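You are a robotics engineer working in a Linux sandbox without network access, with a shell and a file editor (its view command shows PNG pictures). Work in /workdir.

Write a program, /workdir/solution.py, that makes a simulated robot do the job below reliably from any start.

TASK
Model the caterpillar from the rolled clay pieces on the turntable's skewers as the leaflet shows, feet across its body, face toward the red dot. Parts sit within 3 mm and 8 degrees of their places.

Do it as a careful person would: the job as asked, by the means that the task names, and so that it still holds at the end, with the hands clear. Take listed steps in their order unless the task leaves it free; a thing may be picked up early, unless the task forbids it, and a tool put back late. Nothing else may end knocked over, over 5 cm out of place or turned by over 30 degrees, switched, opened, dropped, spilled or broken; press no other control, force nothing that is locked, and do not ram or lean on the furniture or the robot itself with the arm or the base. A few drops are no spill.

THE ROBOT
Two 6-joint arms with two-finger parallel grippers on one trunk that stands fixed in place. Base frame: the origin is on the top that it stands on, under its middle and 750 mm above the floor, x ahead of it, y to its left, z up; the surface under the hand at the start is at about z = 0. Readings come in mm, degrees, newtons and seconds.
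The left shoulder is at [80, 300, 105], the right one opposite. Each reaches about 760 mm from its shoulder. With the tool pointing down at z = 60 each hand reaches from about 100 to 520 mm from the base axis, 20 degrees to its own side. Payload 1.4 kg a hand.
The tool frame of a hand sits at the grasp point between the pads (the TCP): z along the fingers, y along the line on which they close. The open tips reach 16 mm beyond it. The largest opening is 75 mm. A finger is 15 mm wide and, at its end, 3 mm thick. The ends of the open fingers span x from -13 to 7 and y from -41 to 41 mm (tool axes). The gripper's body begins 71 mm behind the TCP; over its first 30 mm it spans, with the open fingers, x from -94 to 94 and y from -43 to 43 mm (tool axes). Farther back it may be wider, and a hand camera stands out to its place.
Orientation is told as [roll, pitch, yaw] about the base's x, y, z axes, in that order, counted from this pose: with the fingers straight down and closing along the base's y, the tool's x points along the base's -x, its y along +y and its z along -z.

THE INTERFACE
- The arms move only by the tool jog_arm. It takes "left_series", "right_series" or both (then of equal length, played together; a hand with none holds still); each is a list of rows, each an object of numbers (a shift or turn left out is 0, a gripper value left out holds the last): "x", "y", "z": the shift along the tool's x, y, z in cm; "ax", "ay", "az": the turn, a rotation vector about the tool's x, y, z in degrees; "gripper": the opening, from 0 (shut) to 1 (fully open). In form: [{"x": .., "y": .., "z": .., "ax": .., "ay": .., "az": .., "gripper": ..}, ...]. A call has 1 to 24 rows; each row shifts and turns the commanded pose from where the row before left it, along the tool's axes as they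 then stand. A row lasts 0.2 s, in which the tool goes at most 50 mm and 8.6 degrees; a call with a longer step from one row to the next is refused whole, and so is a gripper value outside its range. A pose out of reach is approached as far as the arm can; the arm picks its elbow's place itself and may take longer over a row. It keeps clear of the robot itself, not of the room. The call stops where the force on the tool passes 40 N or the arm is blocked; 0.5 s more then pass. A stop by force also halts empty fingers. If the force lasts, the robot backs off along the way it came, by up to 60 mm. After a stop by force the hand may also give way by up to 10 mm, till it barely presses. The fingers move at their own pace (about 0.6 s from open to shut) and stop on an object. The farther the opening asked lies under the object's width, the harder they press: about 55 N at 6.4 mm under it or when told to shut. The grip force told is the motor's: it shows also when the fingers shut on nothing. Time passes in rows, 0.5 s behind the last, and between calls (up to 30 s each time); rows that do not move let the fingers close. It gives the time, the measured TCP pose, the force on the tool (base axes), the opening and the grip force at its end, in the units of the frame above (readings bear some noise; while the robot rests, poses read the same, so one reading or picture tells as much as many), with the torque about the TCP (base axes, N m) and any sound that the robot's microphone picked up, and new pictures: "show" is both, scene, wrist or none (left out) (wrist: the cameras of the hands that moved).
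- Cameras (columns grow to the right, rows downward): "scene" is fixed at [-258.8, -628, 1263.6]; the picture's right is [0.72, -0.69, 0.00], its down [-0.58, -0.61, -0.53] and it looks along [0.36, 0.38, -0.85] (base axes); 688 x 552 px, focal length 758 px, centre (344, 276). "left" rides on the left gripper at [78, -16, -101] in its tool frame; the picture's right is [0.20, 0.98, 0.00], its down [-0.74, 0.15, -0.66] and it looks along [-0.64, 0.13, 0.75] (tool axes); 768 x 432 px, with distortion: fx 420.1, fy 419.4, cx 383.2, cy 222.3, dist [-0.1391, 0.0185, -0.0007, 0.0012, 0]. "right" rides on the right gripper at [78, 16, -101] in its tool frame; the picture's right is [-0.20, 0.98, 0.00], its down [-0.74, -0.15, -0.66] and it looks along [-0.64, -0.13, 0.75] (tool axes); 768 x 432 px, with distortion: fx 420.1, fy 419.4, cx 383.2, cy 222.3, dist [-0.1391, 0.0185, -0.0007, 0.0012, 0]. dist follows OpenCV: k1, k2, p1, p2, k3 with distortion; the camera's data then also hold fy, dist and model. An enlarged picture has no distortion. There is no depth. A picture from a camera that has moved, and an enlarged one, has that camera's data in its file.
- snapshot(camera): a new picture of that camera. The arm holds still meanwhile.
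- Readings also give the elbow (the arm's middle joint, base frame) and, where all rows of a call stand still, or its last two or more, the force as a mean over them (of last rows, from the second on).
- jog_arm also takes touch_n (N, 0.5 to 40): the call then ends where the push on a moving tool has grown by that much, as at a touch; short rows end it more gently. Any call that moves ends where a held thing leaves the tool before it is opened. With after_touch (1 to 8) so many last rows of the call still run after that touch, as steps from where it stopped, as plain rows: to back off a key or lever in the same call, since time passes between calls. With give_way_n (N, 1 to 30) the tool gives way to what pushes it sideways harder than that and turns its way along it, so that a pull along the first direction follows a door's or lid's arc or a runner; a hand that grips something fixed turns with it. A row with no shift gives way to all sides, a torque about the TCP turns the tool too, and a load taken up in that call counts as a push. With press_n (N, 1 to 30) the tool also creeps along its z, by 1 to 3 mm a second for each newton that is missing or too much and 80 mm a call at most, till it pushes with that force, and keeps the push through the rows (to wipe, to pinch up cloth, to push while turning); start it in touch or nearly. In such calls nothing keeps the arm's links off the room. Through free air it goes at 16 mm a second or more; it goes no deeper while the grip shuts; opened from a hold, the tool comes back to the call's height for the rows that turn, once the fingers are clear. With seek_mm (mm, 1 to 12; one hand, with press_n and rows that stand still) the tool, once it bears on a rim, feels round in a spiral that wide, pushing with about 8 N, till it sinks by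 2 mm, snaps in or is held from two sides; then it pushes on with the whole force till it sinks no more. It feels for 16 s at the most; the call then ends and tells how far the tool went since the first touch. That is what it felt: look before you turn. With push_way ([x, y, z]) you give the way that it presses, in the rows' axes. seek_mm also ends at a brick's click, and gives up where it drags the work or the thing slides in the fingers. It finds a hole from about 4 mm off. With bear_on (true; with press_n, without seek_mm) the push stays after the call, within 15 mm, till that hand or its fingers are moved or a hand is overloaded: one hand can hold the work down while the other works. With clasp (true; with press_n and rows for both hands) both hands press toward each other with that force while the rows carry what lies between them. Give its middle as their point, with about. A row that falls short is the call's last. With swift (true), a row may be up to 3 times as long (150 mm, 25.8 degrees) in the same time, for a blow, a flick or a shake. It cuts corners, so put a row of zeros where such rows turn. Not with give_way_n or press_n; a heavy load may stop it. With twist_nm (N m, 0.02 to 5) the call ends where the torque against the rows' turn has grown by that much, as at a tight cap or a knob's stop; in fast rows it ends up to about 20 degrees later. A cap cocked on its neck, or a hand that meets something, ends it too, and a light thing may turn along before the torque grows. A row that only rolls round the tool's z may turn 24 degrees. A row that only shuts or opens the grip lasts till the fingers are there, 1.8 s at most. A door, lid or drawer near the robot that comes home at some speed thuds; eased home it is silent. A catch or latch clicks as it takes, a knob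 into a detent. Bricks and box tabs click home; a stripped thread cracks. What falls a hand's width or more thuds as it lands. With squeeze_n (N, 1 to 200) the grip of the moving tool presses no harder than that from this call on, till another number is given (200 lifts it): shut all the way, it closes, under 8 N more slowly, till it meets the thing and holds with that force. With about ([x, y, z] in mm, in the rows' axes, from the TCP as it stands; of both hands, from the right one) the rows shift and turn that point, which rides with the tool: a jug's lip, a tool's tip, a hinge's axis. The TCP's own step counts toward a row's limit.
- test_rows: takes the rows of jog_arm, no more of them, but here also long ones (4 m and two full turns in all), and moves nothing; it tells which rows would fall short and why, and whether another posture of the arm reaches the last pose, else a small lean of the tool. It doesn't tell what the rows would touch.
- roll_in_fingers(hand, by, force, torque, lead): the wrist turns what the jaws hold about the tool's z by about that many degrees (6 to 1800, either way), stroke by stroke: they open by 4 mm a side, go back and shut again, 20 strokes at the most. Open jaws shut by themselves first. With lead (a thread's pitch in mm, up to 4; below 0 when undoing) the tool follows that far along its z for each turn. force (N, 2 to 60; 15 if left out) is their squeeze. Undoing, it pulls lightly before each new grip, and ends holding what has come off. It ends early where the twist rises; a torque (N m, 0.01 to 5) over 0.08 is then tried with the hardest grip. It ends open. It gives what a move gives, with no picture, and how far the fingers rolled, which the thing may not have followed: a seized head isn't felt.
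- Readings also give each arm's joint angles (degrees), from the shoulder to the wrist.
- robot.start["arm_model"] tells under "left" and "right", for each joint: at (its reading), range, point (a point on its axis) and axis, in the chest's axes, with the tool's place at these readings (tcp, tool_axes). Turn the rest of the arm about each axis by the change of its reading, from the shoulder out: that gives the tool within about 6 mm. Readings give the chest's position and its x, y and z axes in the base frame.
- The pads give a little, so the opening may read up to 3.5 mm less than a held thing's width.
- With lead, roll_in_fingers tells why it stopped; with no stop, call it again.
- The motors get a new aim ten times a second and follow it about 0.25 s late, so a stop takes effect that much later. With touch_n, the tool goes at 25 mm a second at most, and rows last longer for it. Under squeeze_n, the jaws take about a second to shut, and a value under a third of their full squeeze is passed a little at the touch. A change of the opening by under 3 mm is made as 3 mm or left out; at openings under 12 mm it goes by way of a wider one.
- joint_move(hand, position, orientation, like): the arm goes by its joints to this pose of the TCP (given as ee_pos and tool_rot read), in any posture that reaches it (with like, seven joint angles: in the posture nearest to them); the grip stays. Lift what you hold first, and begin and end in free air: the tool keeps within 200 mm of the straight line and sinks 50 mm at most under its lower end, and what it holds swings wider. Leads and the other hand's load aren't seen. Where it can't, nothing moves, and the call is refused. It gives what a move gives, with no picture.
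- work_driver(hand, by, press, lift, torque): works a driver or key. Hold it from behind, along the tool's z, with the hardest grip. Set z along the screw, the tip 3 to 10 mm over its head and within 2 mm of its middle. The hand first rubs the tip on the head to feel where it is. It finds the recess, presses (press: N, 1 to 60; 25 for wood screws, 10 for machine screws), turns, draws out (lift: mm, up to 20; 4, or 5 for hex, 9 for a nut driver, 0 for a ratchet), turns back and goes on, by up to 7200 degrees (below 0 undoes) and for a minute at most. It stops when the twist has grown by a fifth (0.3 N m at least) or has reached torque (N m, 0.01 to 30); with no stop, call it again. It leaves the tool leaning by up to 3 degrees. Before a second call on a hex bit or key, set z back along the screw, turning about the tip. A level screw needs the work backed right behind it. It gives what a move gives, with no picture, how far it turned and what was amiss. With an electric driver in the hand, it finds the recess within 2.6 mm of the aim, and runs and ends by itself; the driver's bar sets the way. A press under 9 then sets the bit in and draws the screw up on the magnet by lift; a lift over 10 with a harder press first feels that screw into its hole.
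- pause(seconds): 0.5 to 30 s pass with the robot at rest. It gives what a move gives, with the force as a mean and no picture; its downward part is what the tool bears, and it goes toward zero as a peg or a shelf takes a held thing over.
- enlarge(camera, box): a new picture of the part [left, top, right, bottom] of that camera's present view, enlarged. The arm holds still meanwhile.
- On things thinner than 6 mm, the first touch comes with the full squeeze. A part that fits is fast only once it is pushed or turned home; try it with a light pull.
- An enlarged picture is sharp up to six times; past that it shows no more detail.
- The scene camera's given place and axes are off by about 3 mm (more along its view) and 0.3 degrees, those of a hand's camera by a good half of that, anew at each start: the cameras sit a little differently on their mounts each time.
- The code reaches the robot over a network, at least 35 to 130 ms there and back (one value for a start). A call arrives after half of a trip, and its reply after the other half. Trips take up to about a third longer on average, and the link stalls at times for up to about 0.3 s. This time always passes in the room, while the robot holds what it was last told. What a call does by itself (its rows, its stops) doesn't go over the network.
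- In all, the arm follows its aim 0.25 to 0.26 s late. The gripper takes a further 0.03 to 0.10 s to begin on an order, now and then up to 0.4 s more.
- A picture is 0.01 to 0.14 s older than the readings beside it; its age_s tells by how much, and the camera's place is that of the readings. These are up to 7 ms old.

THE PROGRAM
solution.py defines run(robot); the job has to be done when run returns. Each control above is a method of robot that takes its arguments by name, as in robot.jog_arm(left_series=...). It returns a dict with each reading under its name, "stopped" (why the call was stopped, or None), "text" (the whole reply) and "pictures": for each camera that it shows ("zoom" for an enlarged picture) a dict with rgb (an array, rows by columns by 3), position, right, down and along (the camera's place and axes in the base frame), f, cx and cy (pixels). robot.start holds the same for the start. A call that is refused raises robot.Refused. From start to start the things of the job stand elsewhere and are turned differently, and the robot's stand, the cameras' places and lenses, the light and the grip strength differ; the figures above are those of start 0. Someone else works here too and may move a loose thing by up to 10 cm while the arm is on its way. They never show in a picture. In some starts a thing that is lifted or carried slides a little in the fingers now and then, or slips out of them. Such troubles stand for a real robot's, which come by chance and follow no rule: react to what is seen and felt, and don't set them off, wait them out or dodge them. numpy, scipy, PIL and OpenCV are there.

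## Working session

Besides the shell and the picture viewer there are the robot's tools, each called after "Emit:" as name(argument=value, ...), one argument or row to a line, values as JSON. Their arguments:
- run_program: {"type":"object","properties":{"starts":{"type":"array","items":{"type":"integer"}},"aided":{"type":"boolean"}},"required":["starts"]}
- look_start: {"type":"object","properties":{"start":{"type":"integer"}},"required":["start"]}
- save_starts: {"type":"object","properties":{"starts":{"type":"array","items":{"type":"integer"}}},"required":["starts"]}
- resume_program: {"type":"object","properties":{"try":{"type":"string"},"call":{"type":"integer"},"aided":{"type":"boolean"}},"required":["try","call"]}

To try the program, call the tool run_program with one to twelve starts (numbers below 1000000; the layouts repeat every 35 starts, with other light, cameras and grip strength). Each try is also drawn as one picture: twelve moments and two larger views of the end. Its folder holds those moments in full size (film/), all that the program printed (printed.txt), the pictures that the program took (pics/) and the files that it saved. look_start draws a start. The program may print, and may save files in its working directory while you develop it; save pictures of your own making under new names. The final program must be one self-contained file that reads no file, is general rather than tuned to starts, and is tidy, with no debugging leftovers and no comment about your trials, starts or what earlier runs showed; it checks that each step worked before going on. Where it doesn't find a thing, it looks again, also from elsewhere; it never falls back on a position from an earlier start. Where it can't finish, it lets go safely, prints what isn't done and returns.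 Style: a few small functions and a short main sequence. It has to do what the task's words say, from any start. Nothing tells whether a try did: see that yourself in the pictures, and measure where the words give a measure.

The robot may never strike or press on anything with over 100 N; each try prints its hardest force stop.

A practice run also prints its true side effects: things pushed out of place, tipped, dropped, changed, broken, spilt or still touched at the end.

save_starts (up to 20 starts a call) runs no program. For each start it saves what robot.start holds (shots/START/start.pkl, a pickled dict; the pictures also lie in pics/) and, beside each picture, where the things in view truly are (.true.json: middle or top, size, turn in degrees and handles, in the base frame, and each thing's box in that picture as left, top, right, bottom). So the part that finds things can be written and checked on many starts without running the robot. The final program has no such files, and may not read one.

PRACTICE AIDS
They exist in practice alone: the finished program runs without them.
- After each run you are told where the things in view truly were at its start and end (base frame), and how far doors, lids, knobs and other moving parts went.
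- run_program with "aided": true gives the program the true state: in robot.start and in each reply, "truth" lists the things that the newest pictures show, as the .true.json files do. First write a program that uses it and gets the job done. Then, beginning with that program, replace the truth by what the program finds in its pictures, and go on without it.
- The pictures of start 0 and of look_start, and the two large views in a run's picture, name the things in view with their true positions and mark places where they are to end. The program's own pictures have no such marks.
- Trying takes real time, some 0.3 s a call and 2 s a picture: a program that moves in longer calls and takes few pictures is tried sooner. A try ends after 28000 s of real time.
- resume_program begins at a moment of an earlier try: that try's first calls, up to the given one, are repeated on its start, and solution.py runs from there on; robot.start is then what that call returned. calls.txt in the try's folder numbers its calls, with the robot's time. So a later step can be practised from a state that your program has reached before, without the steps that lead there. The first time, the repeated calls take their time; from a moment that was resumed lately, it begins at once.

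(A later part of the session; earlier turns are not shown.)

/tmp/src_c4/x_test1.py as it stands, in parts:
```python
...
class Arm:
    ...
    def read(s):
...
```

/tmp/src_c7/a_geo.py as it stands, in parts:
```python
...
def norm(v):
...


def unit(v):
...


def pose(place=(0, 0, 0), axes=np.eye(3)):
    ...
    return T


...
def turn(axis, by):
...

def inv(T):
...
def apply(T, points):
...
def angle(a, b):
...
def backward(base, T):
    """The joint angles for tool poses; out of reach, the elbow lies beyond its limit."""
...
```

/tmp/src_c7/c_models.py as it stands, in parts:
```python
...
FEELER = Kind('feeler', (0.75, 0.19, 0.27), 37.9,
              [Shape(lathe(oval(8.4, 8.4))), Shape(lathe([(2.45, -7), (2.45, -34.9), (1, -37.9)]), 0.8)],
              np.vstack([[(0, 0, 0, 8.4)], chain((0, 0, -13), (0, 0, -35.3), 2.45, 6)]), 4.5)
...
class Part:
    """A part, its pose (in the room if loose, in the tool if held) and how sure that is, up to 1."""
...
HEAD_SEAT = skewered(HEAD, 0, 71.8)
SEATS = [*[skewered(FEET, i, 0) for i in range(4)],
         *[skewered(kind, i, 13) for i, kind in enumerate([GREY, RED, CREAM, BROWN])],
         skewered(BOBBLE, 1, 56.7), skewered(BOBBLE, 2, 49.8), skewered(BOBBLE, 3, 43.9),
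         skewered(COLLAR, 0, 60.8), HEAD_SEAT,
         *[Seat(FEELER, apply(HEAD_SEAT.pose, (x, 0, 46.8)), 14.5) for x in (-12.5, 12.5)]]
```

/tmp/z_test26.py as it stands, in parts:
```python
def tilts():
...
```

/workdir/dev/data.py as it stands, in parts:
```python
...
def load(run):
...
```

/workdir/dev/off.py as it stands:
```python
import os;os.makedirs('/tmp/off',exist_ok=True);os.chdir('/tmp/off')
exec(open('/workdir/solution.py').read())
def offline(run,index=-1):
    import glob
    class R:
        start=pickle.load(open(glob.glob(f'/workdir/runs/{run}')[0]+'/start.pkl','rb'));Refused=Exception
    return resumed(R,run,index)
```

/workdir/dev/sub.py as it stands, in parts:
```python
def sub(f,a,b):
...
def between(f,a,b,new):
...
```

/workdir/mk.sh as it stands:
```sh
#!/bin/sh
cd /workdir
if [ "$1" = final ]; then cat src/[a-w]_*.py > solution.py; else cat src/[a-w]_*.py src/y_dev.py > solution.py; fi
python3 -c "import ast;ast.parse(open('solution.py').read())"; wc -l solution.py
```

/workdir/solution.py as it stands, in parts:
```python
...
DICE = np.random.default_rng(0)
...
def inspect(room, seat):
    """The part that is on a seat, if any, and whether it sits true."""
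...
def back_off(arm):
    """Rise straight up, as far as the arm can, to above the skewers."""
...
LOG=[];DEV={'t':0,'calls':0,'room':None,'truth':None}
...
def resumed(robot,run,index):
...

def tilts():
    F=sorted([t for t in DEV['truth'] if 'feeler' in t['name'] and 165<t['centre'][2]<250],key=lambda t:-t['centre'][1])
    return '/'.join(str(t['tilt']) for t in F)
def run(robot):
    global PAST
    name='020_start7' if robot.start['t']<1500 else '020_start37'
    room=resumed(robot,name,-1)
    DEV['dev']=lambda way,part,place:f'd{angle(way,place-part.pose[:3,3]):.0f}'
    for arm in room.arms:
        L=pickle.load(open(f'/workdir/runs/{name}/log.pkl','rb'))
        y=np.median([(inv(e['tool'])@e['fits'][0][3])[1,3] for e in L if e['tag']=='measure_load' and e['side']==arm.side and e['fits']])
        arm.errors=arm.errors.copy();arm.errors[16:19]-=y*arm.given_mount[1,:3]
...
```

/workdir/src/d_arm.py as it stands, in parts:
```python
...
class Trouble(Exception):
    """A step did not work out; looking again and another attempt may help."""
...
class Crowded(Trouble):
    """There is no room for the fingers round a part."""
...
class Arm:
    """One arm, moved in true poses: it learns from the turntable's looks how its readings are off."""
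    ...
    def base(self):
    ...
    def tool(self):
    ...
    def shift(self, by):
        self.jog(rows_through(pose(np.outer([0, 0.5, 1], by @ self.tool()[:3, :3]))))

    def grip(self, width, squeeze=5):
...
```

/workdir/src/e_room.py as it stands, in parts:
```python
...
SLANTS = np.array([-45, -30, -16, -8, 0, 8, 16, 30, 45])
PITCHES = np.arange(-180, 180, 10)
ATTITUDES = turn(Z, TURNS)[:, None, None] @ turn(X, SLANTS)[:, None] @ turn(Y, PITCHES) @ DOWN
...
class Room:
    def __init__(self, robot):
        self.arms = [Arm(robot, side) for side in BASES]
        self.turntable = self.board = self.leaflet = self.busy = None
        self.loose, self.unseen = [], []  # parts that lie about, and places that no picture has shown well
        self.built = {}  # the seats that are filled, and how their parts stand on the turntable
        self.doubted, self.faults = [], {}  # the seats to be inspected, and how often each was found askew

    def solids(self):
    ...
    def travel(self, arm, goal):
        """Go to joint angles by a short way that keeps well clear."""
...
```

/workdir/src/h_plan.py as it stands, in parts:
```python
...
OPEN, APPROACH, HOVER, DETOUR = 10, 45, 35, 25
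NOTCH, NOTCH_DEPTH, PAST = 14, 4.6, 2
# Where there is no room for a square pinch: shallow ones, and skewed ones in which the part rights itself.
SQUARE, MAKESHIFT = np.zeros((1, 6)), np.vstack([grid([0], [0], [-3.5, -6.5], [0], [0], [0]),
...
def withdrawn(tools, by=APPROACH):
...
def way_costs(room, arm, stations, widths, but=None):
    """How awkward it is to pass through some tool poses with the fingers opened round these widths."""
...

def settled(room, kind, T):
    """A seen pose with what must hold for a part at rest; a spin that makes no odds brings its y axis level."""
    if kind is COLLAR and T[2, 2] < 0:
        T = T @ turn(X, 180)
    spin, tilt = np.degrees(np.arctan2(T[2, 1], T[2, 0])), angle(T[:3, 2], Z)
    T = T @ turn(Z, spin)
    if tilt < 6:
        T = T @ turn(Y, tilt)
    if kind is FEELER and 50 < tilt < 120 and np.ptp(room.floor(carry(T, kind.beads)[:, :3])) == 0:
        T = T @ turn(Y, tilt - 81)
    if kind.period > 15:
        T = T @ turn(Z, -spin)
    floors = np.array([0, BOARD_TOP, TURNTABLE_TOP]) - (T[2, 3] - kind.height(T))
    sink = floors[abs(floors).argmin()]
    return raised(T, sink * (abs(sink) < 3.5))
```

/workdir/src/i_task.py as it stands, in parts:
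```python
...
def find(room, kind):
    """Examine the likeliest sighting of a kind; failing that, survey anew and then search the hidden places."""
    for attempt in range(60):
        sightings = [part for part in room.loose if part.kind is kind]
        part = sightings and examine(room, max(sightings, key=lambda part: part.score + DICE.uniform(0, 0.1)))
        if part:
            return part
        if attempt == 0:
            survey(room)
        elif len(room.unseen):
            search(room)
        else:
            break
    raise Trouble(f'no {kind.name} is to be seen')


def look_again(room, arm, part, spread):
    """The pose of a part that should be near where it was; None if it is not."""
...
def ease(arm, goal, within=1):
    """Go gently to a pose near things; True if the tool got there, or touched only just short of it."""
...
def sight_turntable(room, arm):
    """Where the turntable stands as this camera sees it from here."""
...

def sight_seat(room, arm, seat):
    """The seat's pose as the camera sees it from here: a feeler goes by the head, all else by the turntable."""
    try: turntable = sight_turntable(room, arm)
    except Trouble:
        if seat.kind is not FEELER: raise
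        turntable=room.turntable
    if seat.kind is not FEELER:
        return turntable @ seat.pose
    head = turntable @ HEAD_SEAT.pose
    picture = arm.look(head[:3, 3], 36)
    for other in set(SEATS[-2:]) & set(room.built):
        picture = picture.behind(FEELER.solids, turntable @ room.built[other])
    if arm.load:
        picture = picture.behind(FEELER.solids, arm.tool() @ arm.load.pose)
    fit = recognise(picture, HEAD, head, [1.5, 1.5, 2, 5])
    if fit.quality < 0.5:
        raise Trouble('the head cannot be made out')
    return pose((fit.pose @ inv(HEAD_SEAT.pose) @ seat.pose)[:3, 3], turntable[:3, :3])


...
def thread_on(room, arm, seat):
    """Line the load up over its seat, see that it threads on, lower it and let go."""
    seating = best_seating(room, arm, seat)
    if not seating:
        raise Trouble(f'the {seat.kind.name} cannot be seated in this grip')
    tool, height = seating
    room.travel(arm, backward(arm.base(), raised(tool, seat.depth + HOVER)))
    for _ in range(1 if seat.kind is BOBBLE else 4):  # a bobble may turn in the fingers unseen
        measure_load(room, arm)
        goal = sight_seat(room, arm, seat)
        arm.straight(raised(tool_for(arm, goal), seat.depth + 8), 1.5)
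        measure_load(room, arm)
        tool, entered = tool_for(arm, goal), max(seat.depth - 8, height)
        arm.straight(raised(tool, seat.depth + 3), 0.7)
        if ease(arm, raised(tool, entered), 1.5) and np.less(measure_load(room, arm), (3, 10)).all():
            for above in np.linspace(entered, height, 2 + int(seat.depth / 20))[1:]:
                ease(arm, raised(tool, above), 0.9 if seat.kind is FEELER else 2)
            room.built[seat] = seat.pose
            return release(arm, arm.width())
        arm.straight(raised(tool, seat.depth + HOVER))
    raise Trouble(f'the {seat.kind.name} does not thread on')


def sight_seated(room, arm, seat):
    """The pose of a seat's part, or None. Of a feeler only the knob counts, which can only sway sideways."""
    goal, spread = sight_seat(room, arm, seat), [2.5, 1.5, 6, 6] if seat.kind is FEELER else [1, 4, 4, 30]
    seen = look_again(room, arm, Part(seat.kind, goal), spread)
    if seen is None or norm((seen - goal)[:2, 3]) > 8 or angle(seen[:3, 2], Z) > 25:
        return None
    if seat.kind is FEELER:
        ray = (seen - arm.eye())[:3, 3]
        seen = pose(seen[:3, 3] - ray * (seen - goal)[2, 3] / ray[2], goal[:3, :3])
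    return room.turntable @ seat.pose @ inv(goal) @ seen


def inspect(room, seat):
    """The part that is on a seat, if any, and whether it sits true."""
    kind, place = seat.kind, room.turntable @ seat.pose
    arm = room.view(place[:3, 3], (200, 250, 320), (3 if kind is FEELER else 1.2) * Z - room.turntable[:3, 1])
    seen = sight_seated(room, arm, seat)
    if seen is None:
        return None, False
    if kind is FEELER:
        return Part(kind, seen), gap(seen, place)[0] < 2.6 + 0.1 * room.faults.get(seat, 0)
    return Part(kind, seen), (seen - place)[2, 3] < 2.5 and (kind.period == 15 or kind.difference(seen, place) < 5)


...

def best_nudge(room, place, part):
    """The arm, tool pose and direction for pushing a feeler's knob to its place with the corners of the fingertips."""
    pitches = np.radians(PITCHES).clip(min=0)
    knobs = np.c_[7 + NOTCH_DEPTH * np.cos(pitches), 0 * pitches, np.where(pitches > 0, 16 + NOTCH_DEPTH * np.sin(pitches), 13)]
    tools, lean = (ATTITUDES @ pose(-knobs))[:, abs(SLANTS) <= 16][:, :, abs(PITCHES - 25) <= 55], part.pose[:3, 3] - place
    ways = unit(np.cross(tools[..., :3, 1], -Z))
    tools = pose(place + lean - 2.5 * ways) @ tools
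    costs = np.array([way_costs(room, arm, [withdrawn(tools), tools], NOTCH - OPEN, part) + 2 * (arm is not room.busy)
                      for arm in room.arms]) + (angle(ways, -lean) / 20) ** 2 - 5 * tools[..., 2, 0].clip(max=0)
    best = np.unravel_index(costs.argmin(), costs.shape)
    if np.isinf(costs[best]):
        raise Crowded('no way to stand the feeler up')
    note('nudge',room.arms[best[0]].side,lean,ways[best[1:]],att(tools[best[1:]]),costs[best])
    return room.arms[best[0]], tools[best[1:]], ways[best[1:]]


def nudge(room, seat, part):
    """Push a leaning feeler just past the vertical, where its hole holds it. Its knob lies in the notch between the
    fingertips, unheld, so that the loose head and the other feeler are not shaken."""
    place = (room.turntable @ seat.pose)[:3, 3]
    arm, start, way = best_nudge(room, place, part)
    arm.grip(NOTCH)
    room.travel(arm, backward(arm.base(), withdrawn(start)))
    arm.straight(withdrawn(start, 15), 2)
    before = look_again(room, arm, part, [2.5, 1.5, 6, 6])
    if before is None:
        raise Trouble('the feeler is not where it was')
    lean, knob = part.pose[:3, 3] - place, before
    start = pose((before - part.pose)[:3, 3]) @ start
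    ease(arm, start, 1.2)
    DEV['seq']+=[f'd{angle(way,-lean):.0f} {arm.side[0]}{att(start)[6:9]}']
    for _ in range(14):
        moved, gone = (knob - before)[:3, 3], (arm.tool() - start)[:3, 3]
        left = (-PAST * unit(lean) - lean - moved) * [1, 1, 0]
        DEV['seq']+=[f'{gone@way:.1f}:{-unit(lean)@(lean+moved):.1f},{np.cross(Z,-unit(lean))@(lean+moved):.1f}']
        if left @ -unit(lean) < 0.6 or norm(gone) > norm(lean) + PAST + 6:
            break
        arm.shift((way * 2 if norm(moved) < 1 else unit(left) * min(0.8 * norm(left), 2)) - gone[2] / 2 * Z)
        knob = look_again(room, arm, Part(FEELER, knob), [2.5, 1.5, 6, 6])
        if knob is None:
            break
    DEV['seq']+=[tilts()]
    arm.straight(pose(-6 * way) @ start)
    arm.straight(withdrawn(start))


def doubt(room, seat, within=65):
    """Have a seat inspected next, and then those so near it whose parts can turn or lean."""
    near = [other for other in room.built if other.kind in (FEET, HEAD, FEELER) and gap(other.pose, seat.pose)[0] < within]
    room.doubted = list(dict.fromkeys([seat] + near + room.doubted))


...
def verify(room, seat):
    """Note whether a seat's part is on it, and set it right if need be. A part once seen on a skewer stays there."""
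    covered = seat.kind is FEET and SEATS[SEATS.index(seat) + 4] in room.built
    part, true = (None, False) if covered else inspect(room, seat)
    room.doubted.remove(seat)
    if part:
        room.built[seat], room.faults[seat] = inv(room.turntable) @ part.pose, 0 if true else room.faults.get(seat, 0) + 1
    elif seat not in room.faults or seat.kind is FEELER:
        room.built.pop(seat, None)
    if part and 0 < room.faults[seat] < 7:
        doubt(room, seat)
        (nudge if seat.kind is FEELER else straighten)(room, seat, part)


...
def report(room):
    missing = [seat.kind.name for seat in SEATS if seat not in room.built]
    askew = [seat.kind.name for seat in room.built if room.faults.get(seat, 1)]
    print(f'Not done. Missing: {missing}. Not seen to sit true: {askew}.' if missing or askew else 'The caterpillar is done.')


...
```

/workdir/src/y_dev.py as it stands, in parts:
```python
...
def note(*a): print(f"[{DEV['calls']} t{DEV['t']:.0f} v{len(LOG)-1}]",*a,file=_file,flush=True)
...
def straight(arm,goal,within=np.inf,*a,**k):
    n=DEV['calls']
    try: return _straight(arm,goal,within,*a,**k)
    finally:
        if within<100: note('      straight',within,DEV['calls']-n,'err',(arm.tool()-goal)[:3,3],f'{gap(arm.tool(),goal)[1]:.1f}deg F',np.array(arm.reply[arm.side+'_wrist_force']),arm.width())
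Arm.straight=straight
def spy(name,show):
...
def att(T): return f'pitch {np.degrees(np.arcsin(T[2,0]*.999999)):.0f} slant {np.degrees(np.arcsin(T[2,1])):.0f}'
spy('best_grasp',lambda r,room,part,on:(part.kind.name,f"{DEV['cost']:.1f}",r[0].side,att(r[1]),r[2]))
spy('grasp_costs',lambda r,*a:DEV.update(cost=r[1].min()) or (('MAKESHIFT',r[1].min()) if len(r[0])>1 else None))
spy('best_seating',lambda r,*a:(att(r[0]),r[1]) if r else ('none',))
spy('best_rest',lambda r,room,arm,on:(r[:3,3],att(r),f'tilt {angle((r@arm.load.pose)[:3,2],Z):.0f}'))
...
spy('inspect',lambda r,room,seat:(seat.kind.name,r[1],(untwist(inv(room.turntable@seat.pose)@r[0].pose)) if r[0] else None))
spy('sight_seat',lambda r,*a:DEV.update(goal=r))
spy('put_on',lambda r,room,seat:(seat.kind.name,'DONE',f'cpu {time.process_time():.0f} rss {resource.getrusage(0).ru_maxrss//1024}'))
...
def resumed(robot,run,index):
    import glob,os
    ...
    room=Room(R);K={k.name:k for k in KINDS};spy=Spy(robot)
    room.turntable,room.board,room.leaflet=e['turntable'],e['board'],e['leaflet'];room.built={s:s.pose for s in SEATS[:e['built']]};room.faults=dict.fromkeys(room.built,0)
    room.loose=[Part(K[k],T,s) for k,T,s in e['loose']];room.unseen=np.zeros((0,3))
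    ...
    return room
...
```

```bash
cd /workdir; cp -r src /tmp/src_c8; cat > /tmp/e1.py <<'EOF'
exec(open('/workdir/dev/sub.py').read())
sub('i_task.py','''    try: turntable = sight_turntable(room, arm)
    except Trouble:
        if seat.kind is not FEELER: raise
        turntable=room.turntable
    if seat.kind is not FEELER:
        return turntable @ seat.pose
    head = turntable @ HEAD_SEAT.pose
''','''    if seat.kind is not FEELER:
        return sight_turntable(room, arm) @ seat.pose
    turntable = room.turntable
    with suppress(Trouble):
        turntable = sight_turntable(room, arm)
    head = turntable @ HEAD_SEAT.pose
''')
sub('i_task.py','< 2.6 + 0.1 * room.faults.get(seat, 0)','< 2.8 + 0.1 * room.fixes.count(seat)')
between('i_task.py','def best_nudge','def doubt','''def nudge(room, seat, part):
    """Push a leaning feeler a little past the vertical, which brings its tip to the middle of the hole. Its knob lies
    unheld in the notch between the fingertips, so that the loose head and the other feeler are not shaken."""
    lean = (part.pose - room.turntable @ seat.pose)[:3, 3]
    arm, start, way = best_nudge(room, part, lean)
    arm.grip(NOTCH)
    room.travel(arm, backward(arm.base(), withdrawn(start)))
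    arm.straight(withdrawn(start, 15), 2)
    knob = before = look_again(room, arm, part, SWAY)
    if before is None:
        raise Trouble('the feeler is not where it was')
    start = pose((before - part.pose)[:3, 3]) @ start
    ease(arm, start, 1.2)
    for _ in range(16):
        moved, gone = (knob - before)[:3, 3] * [1, 1, 0], (arm.tool() - start)[:3, 3]
        left = PAST * way - lean - moved
        if left @ way < 0.5 or norm(gone) > norm(lean) + PAST + 7:
            break
        arm.shift((1.6 * way if norm(moved) < 1 else unit(left) * min(0.7 * norm(left), 1.6)) - gone[2] / 2 * Z)
        knob = look_again(room, arm, Part(FEELER, knob), SWAY)
        if knob is None:
            break
    arm.straight(start)
    arm.straight(withdrawn(start))


''')
sub('i_task.py',"sight_seat(room, arm, seat), [2.5, 1.5, 6, 6] if seat.kind is FEELER else [1, 4, 4, 30]\n    seen = look_again(room, arm, Part(seat.kind, goal), spread)",
 "sight_seat(room, arm, seat)\n    seen = look_again(room, arm, Part(seat.kind, goal), SWAY if seat.kind is FEELER else [1, 4, 4, 30])")
sub('i_task.py',"    goal, spread = sight_seat","    goal = sight_seat")
between('i_task.py','    if part:\n        room.built[seat], room.faults','        (nudge if','''    if part:
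        room.built[seat], room.true[seat] = inv(room.turntable) @ part.pose, true
    elif seat not in room.true or seat.kind is FEELER:
        room.built.pop(seat, None)
    if part and not true and room.fixes.count(seat) < 14:
        room.fixes.append(seat)
        doubt(room, seat)
''')
sub('i_task.py','if room.faults.get(seat, 1)]','if not room.true.get(seat)]')
sub('e_room.py',"        self.doubted, self.faults = [], {}  # the seats to be inspected, and how often each was found askew\n",
"        self.doubted, self.fixes = [], []  # the seats to be inspected, and those whose parts were found askew\n        self.true = {}  # whether a seat's part sat true when it was last seen\n")
sub('h_plan.py',"NOTCH, NOTCH_DEPTH, PAST = 14, 4.6, 2\n","NOTCH, NOTCH_DEPTH, PAST, SWAY = 14, 3.5, 2.4, [2.5, 1.5, 6, 6]  # for standing a feeler up\n")
sub('h_plan.py','def settled(','''def best_nudge(room, part, lean):
    """The arm, tool pose and direction for pushing a feeler's knob back with the front edges of the fingertips."""
    pitches = np.radians(PITCHES).clip(min=0)
    knobs = np.c_[7 + NOTCH_DEPTH * np.cos(pitches), 0 * pitches, np.where(pitches > 0, 16 + NOTCH_DEPTH * np.sin(pitches), 13.5)]
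    tools = (ATTITUDES @ pose(-knobs))[:, abs(SLANTS) <= 16][:, :, abs(PITCHES - 25) <= 55]
    ways = unit(np.cross(tools[..., :3, 1], -Z))
    tools = pose(part.pose[:3, 3] - 2 * ways) @ tools
    width = NOTCH + 5 - OPEN  # the other knob may be brushed, since it gives way
    costs = np.array([way_costs(room, arm, [withdrawn(tools), tools], width, part) + 2 * (arm is not room.busy)
                      for arm in room.arms]) + (angle(ways, -lean) / 10) ** 2 - 5 * tools[..., 2, 0].clip(max=0)
    best = np.unravel_index(costs.argmin(), costs.shape)
    if np.isinf(costs[best]):
        raise Crowded('no way to stand the feeler up')
    return room.arms[best[0]], tools[best[1:]], ways[best[1:]]


def settled(''')
sub('y_dev.py','room.faults=dict.fromkeys(room.built,0)','room.true=dict.fromkeys(room.built,True)')
sub('y_dev.py',"spy('sight_seat'","""def tilts():
    F=sorted([t for t in DEV['truth'] or [] if 'feeler' in t['name'] and 165<t['centre'][2]<250],key=lambda t:-t['centre'][1])
    return '/'.join(str(t['tilt']) for t in F)
def _nudge_note(r,room,part,lean):
    DEV['seq']=[f'd{angle(r[2],-lean):.0f} {r[0].side[0]}{att(r[1])[6:9]}'];return (r[0].side,lean,r[2],att(r[1]))
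spy('best_nudge',_nudge_note)
_shift=Arm.shift
def shift(arm,by):
    L=sys._getframe(1).f_locals;k=L['lean']+L['moved'];DEV['seq']+=[f"{L['gone']@L['way']:.1f}:{k@L['way']:.1f},{np.cross(Z,L['way'])@k:.1f}"];_shift(arm,by)
Arm.shift=shift
spy('sight_seat'""")
sub('y_dev.py',"        if within<100: note(","        L=sys._getframe(1).f_locals\n        if 'gone' in L and goal is L['start']: k=L['lean']+L['moved'];DEV['seq']+=[f\"{L['gone']@L['way']:.1f}:{k@L['way']:.1f},{np.cross(Z,L['way'])@k:.1f}\",tilts()];note('NUDGED',*DEV['seq'])\n        if within<100: note(")
sub('y_dev.py',"else None))\ndef tilts","else None,tilts()))\ndef tilts")
EOF
python3 /tmp/e1.py; ./mk.sh
cat > /tmp/z_off.py <<'EOF'
exec(open('/workdir/dev/off.py').read())
for run in ['020_start7','020_start37','020_start4','020_start19']:
    room=offline(run)
    print(run,room.turntable[:2,3])
    for s in (13,14):
      for nb in (0,3):
        seat,other=SEATS[s],SEATS[27-s];inw=unit((other.pose-seat.pose)[:3,3]);out=[]
        room.built[other]=pose(-nb*inw)@other.pose
        for a in range(0,360,45):
            lean=room.turntable[:3,:3]@apply(turn(Z,a),inw)*(3 if a==0 else 4.3)
            part=Part(FEELER,pose(lean)@room.turntable@seat.pose);room.built[seat]=inv(room.turntable)@part.pose
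            best_nudge(room,part,lean);out+=DEV['seq']
        print(s,nb,' | '.join(out))
EOF
python3 /tmp/z_off.py
```

```text
1696 solution.py
020_start7 [367.2 -55.5]
13 0 d1 l-29 | d29 l-30 | d1 l-19 | d1 r-29 | d1 r-29 | d14 r29  | d16 r19  | d31 l70 
13 3 d1 l-29 | d44 l-29 | d14 r-19 | d1 r-29 | d1 r-29 | d14 r29  | d16 r19  | d61 r65 
14 0 d1 r-29 | d29 r40  | d14 l60  | d16 l38  | d14 r29  | d16 r29  | d1 r-19 | d31 r-30
14 3 d1 r-29 | d46 r-29 | d14 l65  | d16 l38  | d14 r29  | d16 r29  | d1 r-19 | d46 r-19
020_start37 [ 317.8 -100.3]
13 0 d1 l-29 | d31 l-30 | d1 r-10 | d1 r-29 | d1 r-19 | d1 r-0  | d1 r47  | d29 l49 
13 3 d1 l-29 | d46 l-19 | d16 r-20 | d1 r-29 | d1 r-19 | d1 r-0  | d14 r65  | d44 r47 
14 0 d1 r-29 | d31 r70  | d1 r47  | d16 l-29 | d1 r49  | d1 r-0  | d1 r-10 | d29 r-20
14 3 d1 r-29 | d46 r47  | d1 r47  | d16 l-29 | d1 r49  | d1 r-0  | d14 r-19 | d44 r-29
020_start4 [371.4 -44. ]
13 0 d2 l-30 | d32 l-30 | d2 l-19 | d13 l-29 | d2 l47  | d17 r38  | d13 r65  | d28 l40 
13 3 d2 l-29 | d47 l-19 | d2 l-19 | d13 l-29 | d2 l47  | d17 r38  | d13 r65  | d47 l-29
14 0 d2 r-29 | d32 r49  | d17 l49  | d13 l29  | d2 l-29 | d2 l-29 | d13 l-30 | d43 r-29
14 3 d2 r-29 | d62 l65  | d17 l49  | d13 l29  | d2 l-29 | d2 l-29 | d13 l-30 | d43 r-29
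020_start19 [379.6 -25.9]
13 0 d0 l-29 | d30 l-20 | d0 l-19 | d0 l-10 | d0 l47  | d30 r38  | d15 r65  | d30 l40 
13 3 d0 l-29 | d45 l-29 | d15 l-19 | d0 l-10 | d0 l47  | d30 r38  | d15 r65  | d45 l-29
14 0 d0 r-29 | d30 r40  | d15 r40  | d15 l38  | d15 r29  | d0 l-29 | d0 r-29 | d30 r-30
14 3 d0 r-29 | d45 r-29 | d15 l29  | d15 l38  | d15 r29  | d0 l-29 | d0 r-29 | d45 r-29
```

```bash
cd /workdir; cat > /tmp/z_test27.py <<'EOF'

def run(robot):
    global PAST
    name='020_start7' if robot.start['t']<1500 else '020_start37'
    room=resumed(robot,name,-1)
    for arm in room.arms:
        L=pickle.load(open(f'/workdir/runs/{name}/log.pkl','rb'))
        y=np.median([(inv(e['tool'])@e['fits'][0][3])[1,3] for e in L if e['tag']=='measure_load' and e['side']==arm.side and e['fits']])
        arm.errors=arm.errors.copy();arm.errors[16:19]-=y*arm.given_mount[1,:3]
    keep=PAST
    for i in range(8):
        try:
            seat=SEATS[13+i%2];place=room.turntable@seat.pose;DEV['seq']=[]
            PAST=4;a=DICE.uniform(-1.2,1.2);part,true=inspect(room,seat)
            if true: nudge(room,seat,Part(FEELER,pose(np.array([np.sin(a),np.cos(a),0])*(-1)**i)@place))
            PAST=keep
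            for n in range(5):
                part,true=inspect(room,seat);note('RESULT',i%2,true,*(DEV['seq'] if n else ()),'->',tilts(),(part.pose-place)[:2,3]);DEV['seq']=[];room.built[seat]=inv(room.turntable)@part.pose
                if true or n==4: break
                nudge(room,seat,part)
        except Trouble as e: note('RESULT',e);back_off(room.busy)
    pickle.dump(LOG,open('log.pkl','wb'))
EOF
./mk.sh; cat /tmp/z_test27.py >> solution.py; tail -3 runs/020_start37/calls.txt; tail -2 runs/020_start7/calls.txt
```

```text
1696 solution.py
1762 2470.4 s enlarge
1763 2470.7 s enlarge
1764 2475.2 s jog_arm
923 1267.7 s enlarge
924 1272.8 s jog_arm
```

Emit:
resume_program(
  try="020_start7",
  call=924,
  aided=true,
)

```text
start 7: the program ran to its end; ended at 2081 s after 659 calls; force stops 0; side effects: none; picture: runs/031_start7/film.png
truly, at the start (base frame, mm): modelling turntable middle [376.0, -56.0, 74.0], turned -90.0 degrees; pair of clay feet middle [319.0, 293.0, 17.0], turned -43.0 degrees; grey clay ball middle [237.0, 245.0, 34.0], turned -65.0 degrees; pair of clay feet middle [421.0, 298.0, 17.0], turned 122.0 degrees; red clay ball middle [294.0, 161.0, 32.0], turned 175.0 degrees; yellow clay bobble middle [182.0, -217.0, 9.0], turned 141.0 degrees; pair of clay feet middle [199.0, 135.0, 17.0], turned -7.0 degrees; cream clay ball middle [553.0, 257.0, 19.0], turned 76.0 degrees; yellow clay bobble middle [377.0, -354.0, 19.0], turned 121.0 degrees; pair of clay feet middle [255.0, 335.0, 17.0], turned 31.0 degrees; brown clay ball middle [463.0, 172.0, 25.0], turned 176.0 degrees; yellow clay bobble middle [300.0, -476.0, 9.0], turned 90.0 degrees; blue clay collar middle [299.0, -398.0, 16.0], turned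 -1.0 degrees; green clay head middle [435.0, -310.0, 35.0], turned -73.0 degrees; red clay feeler middle [254.0, -270.0, 16.0], turned -142.0 degrees; red clay feeler middle [186.0, -169.0, 6.0], turned -9.0 degrees
truly, at the end (base frame, mm): modelling turntable middle [376.0, -56.0, 74.0], turned -90.0 degrees; pair of clay feet middle [378.0, -92.0, 53.0], turned -90.0 degrees; grey clay ball middle [372.0, 2.0, 83.0], turned -108.0 degrees; pair of clay feet middle [371.0, 2.0, 53.0], turned 94.0 degrees; red clay ball middle [382.0, -48.0, 81.0], turned 125.0 degrees; yellow clay bobble middle [378.0, -93.0, 105.0], turned 140.0 degrees; pair of clay feet middle [368.0, -131.0, 53.0], turned -90.0 degrees; cream clay ball middle [378.0, -93.0, 78.0], turned 21.0 degrees; yellow clay bobble middle [367.0, -131.0, 99.0], turned 158.0 degrees; pair of clay feet middle [382.0, -47.0, 53.0], turned 91.0 degrees; brown clay ball middle [367.0, -131.0, 74.0], turned -147.0 degrees; yellow clay bobble middle [382.0, -48.0, 112.0], turned 151.0 degrees; green clay head middle [372.0, 2.0, 143.0], turned -91.0 degrees; red clay feeler middle [373.0, 14.0, 174.0], turned -139.0 degrees; red clay feeler middle [372.0, -9.0, 174.0], turned -73.0 degrees; caterpillar ware board middle [356.0, -56.0, 12.0], turned -90.0 degrees
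```

```bash
cd /workdir; grep -h RESULT runs/031_start7/dev.txt | cut -d' ' -f3- | cut -c1-250
```

```text
v11] RESULT 0 False -> 9/11 [-3.7 -2.9]
v21] RESULT 0 False d23 l70  -0.2:-4.3,-1.9 0.4:-4.1,-1.8 1.4:-3.7,-1.5 2.7:-2.6,-2.0 4.6:-1.4,-1.9 6.7:-0.5,-2.2 6.7:-0.5,-2.2 12/11 -> 12/11 [3.8 4.5]
v33] RESULT 0 False d5 r-29 -0.4:-5.9,-0.5 0.5:-6.4,-0.3 2.9:-6.1,0.0 3.3:-5.8,-0.6 6.3:-3.5,-1.0 7.1:-2.3,-0.5 9.5:0.2,-0.9 9.5:0.6,-0.8 12.2:2.6,-0.7 7/11 -> 7/11 [-3.7 -0.8]
v41] RESULT 0 False d2 l70  0.6:-3.8,0.1 2.1:-3.7,0.2 3.4:-3.4,1.3 5.3:-1.2,0.5 6.8:3.4,1.0 8/11 -> 8/11 [3.9 1.5]
v54] RESULT 0 False d6 l-19 -0.0:-4.1,-0.4 0.4:-3.5,-0.1 1.6:-2.8,0.6 1.4:-2.9,0.4 2.7:-2.7,-0.6 4.3:-1.1,0.7 6.0:0.2,1.8 7.9:1.7,-0.6 7.9:1.6,-0.6 9.3:2.8,0.4 3/11 -> 10/11 [-2.7  5.1]
v60] RESULT 1 False -> 10/11 [-3.8 -4.5]
v71] RESULT 1 True d20 l38  -0.4:-5.5,-2.0 1.5:-5.0,-1.9 3.1:-4.1,-1.5 5.0:-2.7,-1.1 6.0:-1.8,-0.2 7.0:-0.7,-0.3 8.8:1.4,0.1 9.9:2.3,-0.0 10/3 -> 10/3 [1.8 1. ]
v77] RESULT 0 False -> 10/3 [-2.4  5.1]
v91] RESULT 0 False d5 r-29 -0.6:-5.6,0.5 0.5:-3.4,-1.2 1.7:-2.1,-1.0 2.8:-1.8,-0.9 5.6:-3.5,0.9 6.5:-2.5,0.1 7.9:-1.4,0.4 9.1:-0.4,0.6 10.4:0.4,1.0 11.5:1.9,1.3 11.6:2.3,-0.2 7/12 -> 7/12 [-1.2 -3.3]
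v102] RESULT 0 False d20 l-29 0.2:-3.3,1.2 1.2:-2.3,0.3 1.8:-2.1,1.9 2.5:-1.8,1.2 4.3:0.2,0.1 5.4:1.2,-1.0 5.5:1.2,-0.8 7.2:2.3,-0.1 3/12 -> 8/12 [-3.7  1.5]
v112] RESULT 0 False d7 r19  0.6:-4.0,0.5 1.2:-4.1,0.5 2.2:-3.8,0.2 3.8:-2.4,0.0 5.0:-2.1,-1.1 6.3:-0.8,-1.7 7.6:2.8,-0.8 5/12 -> 5/12 [ 2.2 -1.7]
v120] RESULT 0 False d38 l-29 0.0:-2.2,1.7 0.5:-1.9,2.5 1.6:-1.4,1.9 2.8:1.8,1.2 3.6:4.3,-3.4 11/12 -> 11/12 [-3.6  5.2]
v126] RESULT 1 False -> 11/12 [ 3.7 -4.9]
v138] RESULT 1 False d7 l-29 0.7:-6.0,-0.7 1.0:-5.7,-1.1 2.0:-4.0,-1.8 3.4:-2.9,-1.1 4.8:-2.2,-1.2 7.2:-1.6,-1.4 8.9:0.1,-0.6 9.7:1.2,-0.4 11.4:2.9,0.0 13/6 -> 12/6 [-0.4  3.1]
v148] RESULT 1 True d9 r-29 0.3:-3.1,0.5 0.8:-2.3,1.3 2.3:-1.3,1.8 2.9:-0.5,1.1 4.8:0.5,0.9 5.8:1.0,0.6 7.1:2.3,0.5 12/1 -> 12/2 [-0.5 -1.3]
v154] RESULT 0 False -> 12/2 [-4.3  4.8]
v167] RESULT 0 True d11 r-29 -0.6:-6.3,-1.3 0.9:-5.0,-0.1 1.0:-4.8,-0.2 3.6:-4.5,-0.5 4.6:-4.3,-0.1 5.3:-3.6,-0.1 7.2:-2.5,1.0 8.5:-1.9,1.0 9.7:-0.3,1.4 9.7:-0.3,1.4 0/9 -> 0/9 [ 0.8 -0.3]
v173] RESULT 1 False -> 0/9 [3.4 3. ]
v185] RESULT 1 False d41 r-19 0.6:-3.4,-3.0 0.1:-4.3,-2.3 0.3:-4.4,-2.5 2.5:-3.8,-2.1 2.8:-3.6,-1.1 5.4:-1.0,-1.1 6.4:0.4,-2.1 7.8:1.6,-0.9 8.6:2.9,-0.4 0/7 -> 0/7 [-3.8  0.5]
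v194] RESULT 1 False d8 r40  0.9:-3.8,-0.5 3.3:-2.2,-0.5 4.7:-1.0,-1.2 6.6:1.1,-1.9 6.9:1.5,-1.8 7.8:4.7,-0.9 0/8 -> 0/8 [ 3.8 -0.9]
v205] RESULT 1 True d1 r-19 -0.0:-3.9,-0.1 1.1:-2.7,-1.4 2.1:-2.6,-1.3 1.9:-2.8,-1.1 3.7:-2.7,-1.4 6.3:-1.2,-1.5 8.5:1.3,0.2 9.2:2.0,-0.0 0/3 -> 0/3 [-1.6 -1.3]
v220] RESULT 0 False -> 7/9 [ 1.2 -3.5]
v230] RESULT 0 False d18 l-30 -0.5:-3.5,-1.2 0.6:-2.5,-1.1 2.3:-1.9,0.1 3.0:-1.7,-0.5 4.6:-1.0,-1.0 7.3:0.9,0.1 8.7:2.9,1.3 6/9 -> 10/9 [-3.8  3.6]
v241] RESULT 0 True d13 r29  0.5:-5.1,1.2 1.8:-2.7,0.7 3.1:-2.6,0.5 4.0:-2.7,0.6 6.0:-1.4,0.6 7.7:0.1,0.6 9.0:1.8,0.0 9.7:3.3,-0.2 1/9 -> 1/9 [ 0.  -0.7]
v247] RESULT 1 False -> 1/9 [-2. -5.]
v260] RESULT 1 True d7 l-29 -0.2:-5.3,0.7 0.9:-5.0,0.1 1.8:-4.9,1.0 3.9:-3.2,1.3 4.9:-2.1,0.8 6.4:-0.7,0.2 8.4:0.9,-0.2 9.0:1.2,-0.6 9.6:1.9,-0.7 10.8:2.6,0.2 0/5 -> 0/5 [0.  2.7]
```

```bash
cd /workdir; grep -E ' v(7[89]|8[0-9]|9[01])\] +nudge' runs/031_start7/dev.txt | cut -c1-170; cat dev/s.py | head -30; python3 dev/s.py 031_start7 78,79,81,82,87,88,13,17,35,38,233,236
```

```text
[200 t1529 v78]    nudge feeler q1.00 m0 at [358.1  21.7 189.2] tilt 1 moved [-1.3  2.   0.6] 0.5 true [370.0, 17.0, 174.0] 12 -137.0
[205 t1533 v79]    nudge feeler q1.00 m0 at [357.7  19.  189.7] tilt 1 moved [-0.4 -2.7  0.5] 0.3 true [371.0, 15.0, 174.0] 8 -136.0
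[207 t1535 v80]    nudge feeler q1.00 m0 at [358.6  17.9 189.6] tilt 1 moved [ 0.9 -1.  -0.2] 0.2 true [371.0, 15.0, 174.0] 8 -136.0
[209 t1536 v81]    nudge feeler q1.00 m0 at [358.8  17.7 189.7] tilt 0 moved [ 0.2 -0.2  0.2] 0.1 true [371.0, 15.0, 174.0] 8 -136.0
[211 t1538 v82]    nudge feeler q1.00 m0 at [359.5  20.  189.9] tilt 0 moved [0.7 2.3 0.2] 0.2 true [371.0, 16.0, 174.0] 10 -136.0
[213 t1539 v83]    nudge feeler q0.88 m0 at [359.3  18.8 189.6] tilt 0 moved [-0.2 -1.3 -0.3] 0.1 true [371.0, 15.0, 174.0] 8 -136.0
[215 t1541 v84]    nudge feeler q0.84 m0 at [360.1  18.1 189.7] tilt 0 moved [ 0.8 -0.7  0.1] 0.2 true [372.0, 15.0, 174.0] 5 -137.0
[217 t1542 v85]    nudge feeler q0.76 m0 at [360.8  17.3 189.3] tilt 0 moved [ 0.7 -0.8 -0.4] 0.1 true [372.0, 14.0, 174.0] 4 -136.0
[219 t1544 v86]    nudge feeler q0.72 m0 at [361.5  16.7 189.4] tilt 0 moved [ 0.7 -0.6  0.1] 0.1 true [372.0, 13.0, 174.0] 2 -136.0
[221 t1545 v87]    nudge feeler q0.72 m0 at [362.6  15.6 189.2] tilt 0 moved [ 1.1 -1.1 -0.2] 0.1 true [373.0, 13.0, 174.0] 4 -136.0
[223 t1546 v88]    nudge feeler q0.72 m0 at [361.5  14.5 189.2] tilt 1 moved [-1.1 -1.1 -0.1] 0.2 true [372.0, 12.0, 174.0] 7 -136.0
[225 t1549 v88] nudge done
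exec(open('/workdir/dev/lib.py').read())
idx=[i for a in sys.argv[2:] for i in (range(int(a.split('-')[0]),int(a.split('-')[1])+1) if '-' in a else [int(a)])]
show(sys.argv[1],idx,3 if len(idx)<10 else 4,620 if len(idx)<10 else 470)Traceback (most recent call last):
  File "/workdir/dev/s.py", line 2, in <module>
    idx=[i for a in sys.argv[2:] for i in (range(int(a.split('-')[0]),int(a.split('-')[1])+1) if '-' in a else [int(a)])]
                                                                                                                ~~~^^^
ValueError: invalid literal for int() with base 10: '78,79,81,82,87,88,13,17,35,38,233,236'
```

View /workdir/viz/m.png

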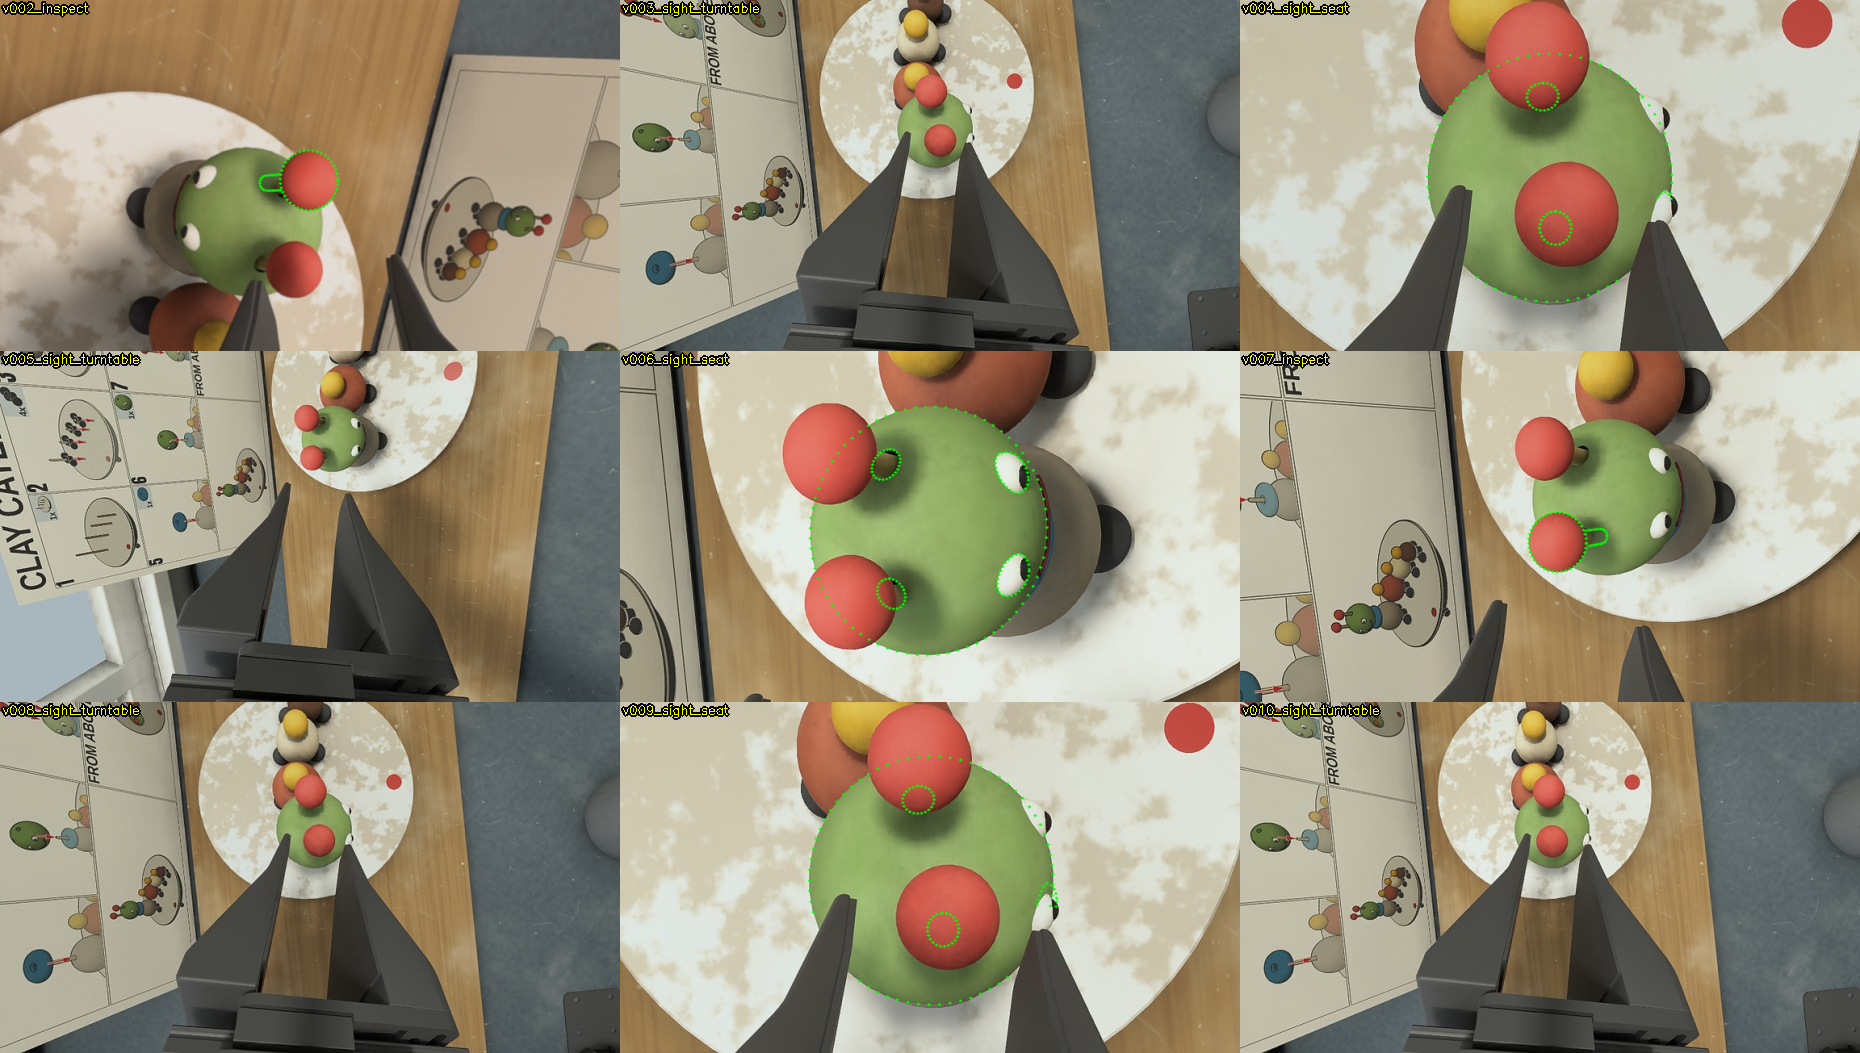

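```bash
cd /workdir; python3 dev/s.py 031_start7 78 79 81 82 87 88 13 17 35 38 233 236
```

```text
(no output)
```

View /workdir/viz/m.png

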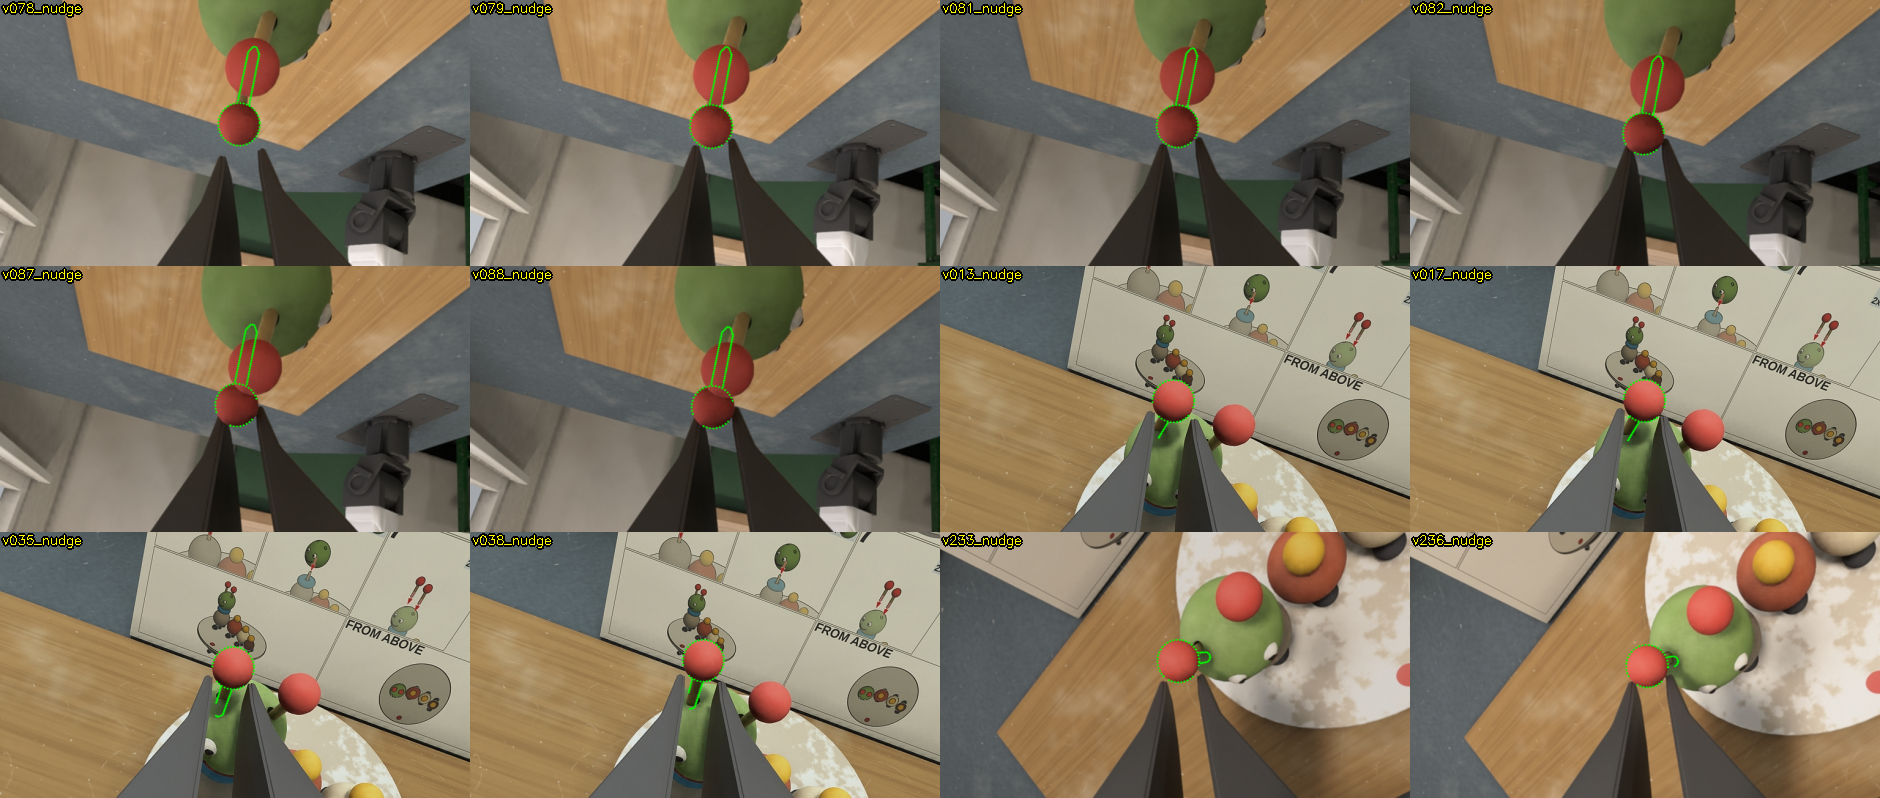

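```bash
cd /workdir; cat > /tmp/e1.py <<'EOF'
exec(open('/workdir/dev/sub.py').read())
sub('h_plan.py',"""                      for arm in room.arms]) + (angle(ways, -lean) / 10) ** 2 - 5 * tools[..., 2, 0].clip(max=0)
""","""                      for arm in room.arms]) + (angle(ways, -lean) / 14) ** 2 + ((angle(tools[..., :3, 0], Z) - 62) / 18) ** 2
""")
sub('h_plan.py',"14, 3.5, 2.4,","14, 3.5, 1.9,")
sub('d_arm.py',"np.outer([0, 0.5, 1], by @","np.linspace(0, by @")
sub('d_arm.py',"by @ self.tool()[:3, :3]))))","by @ self.tool()[:3, :3], 7))))")
sub('i_task.py',"for _ in range(16):","for _ in range(20):")
sub('i_task.py',"arm.shift((1.6 * way if norm(moved) < 1 else unit(left) * min(0.7 * norm(left), 1.6)) - gone[2] / 2 * Z)","arm.shift((1.6 * way if norm(moved) < 1 else unit(left) * min(0.3 + 0.3 * norm(left), 1.6)) - gone[2] / 2 * Z)")
EOF
python3 /tmp/e1.py; grep -n -A2 'def shift' src/d_arm.py; ./mk.sh; python3 /tmp/z_off.py | head -10; sed -i 's/a=DICE.uniform(-1.2,1.2)/a=DICE.uniform(-3.1,3.1)/; s/range(8)/range(10)/' /tmp/z_test27.py; cat /tmp/z_test27.py >> solution.py
```

```text
154:    def shift(self, by):
155-        self.jog(rows_through(pose(np.linspace(0, by @ self.tool()[:3, :3], 7))))
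156-
1696 solution.py
020_start7 [367.2 -55.5]
13 0 d1 l-19 | d44 l-19 | d1 l-19 | d29 l29  | d16 l29  | d14 r29  | d16 r29  | d31 l30 
13 3 d1 l-19 | d44 l-19 | d14 r-19 | d29 l29  | d16 l29  | d14 r29  | d16 r29  | d61 r29 
14 0 d1 r-19 | d29 r30  | d14 l29  | d16 l29  | d14 r29  | d16 r29  | d1 r-19 | d46 r-19
14 3 d1 r-19 | d59 l29  | d14 l29  | d16 l29  | d14 r29  | d16 r29  | d16 r-19 | d46 r-19
020_start37 [ 317.8 -100.3]
13 0 d1 l-19 | d46 l-19 | d1 r-10 | d16 l29  | d14 l30  | d16 r29  | d14 r29  | d29 l29 
13 3 d1 l-19 | d46 l-19 | d16 r-20 | d16 l29  | d14 l30  | d16 r29  | d14 r29  | d44 r38 
14 0 d1 r-10 | d31 r30  | d1 r38  | d29 l29  | d1 r38  | d14 r19  | d1 r-10 | d29 r-20
14 3 d1 r-10 | d46 r38  | d16 l29  | d29 l29  | d1 r38  | d14 r19  | d14 r-10 | d44 r-10
```

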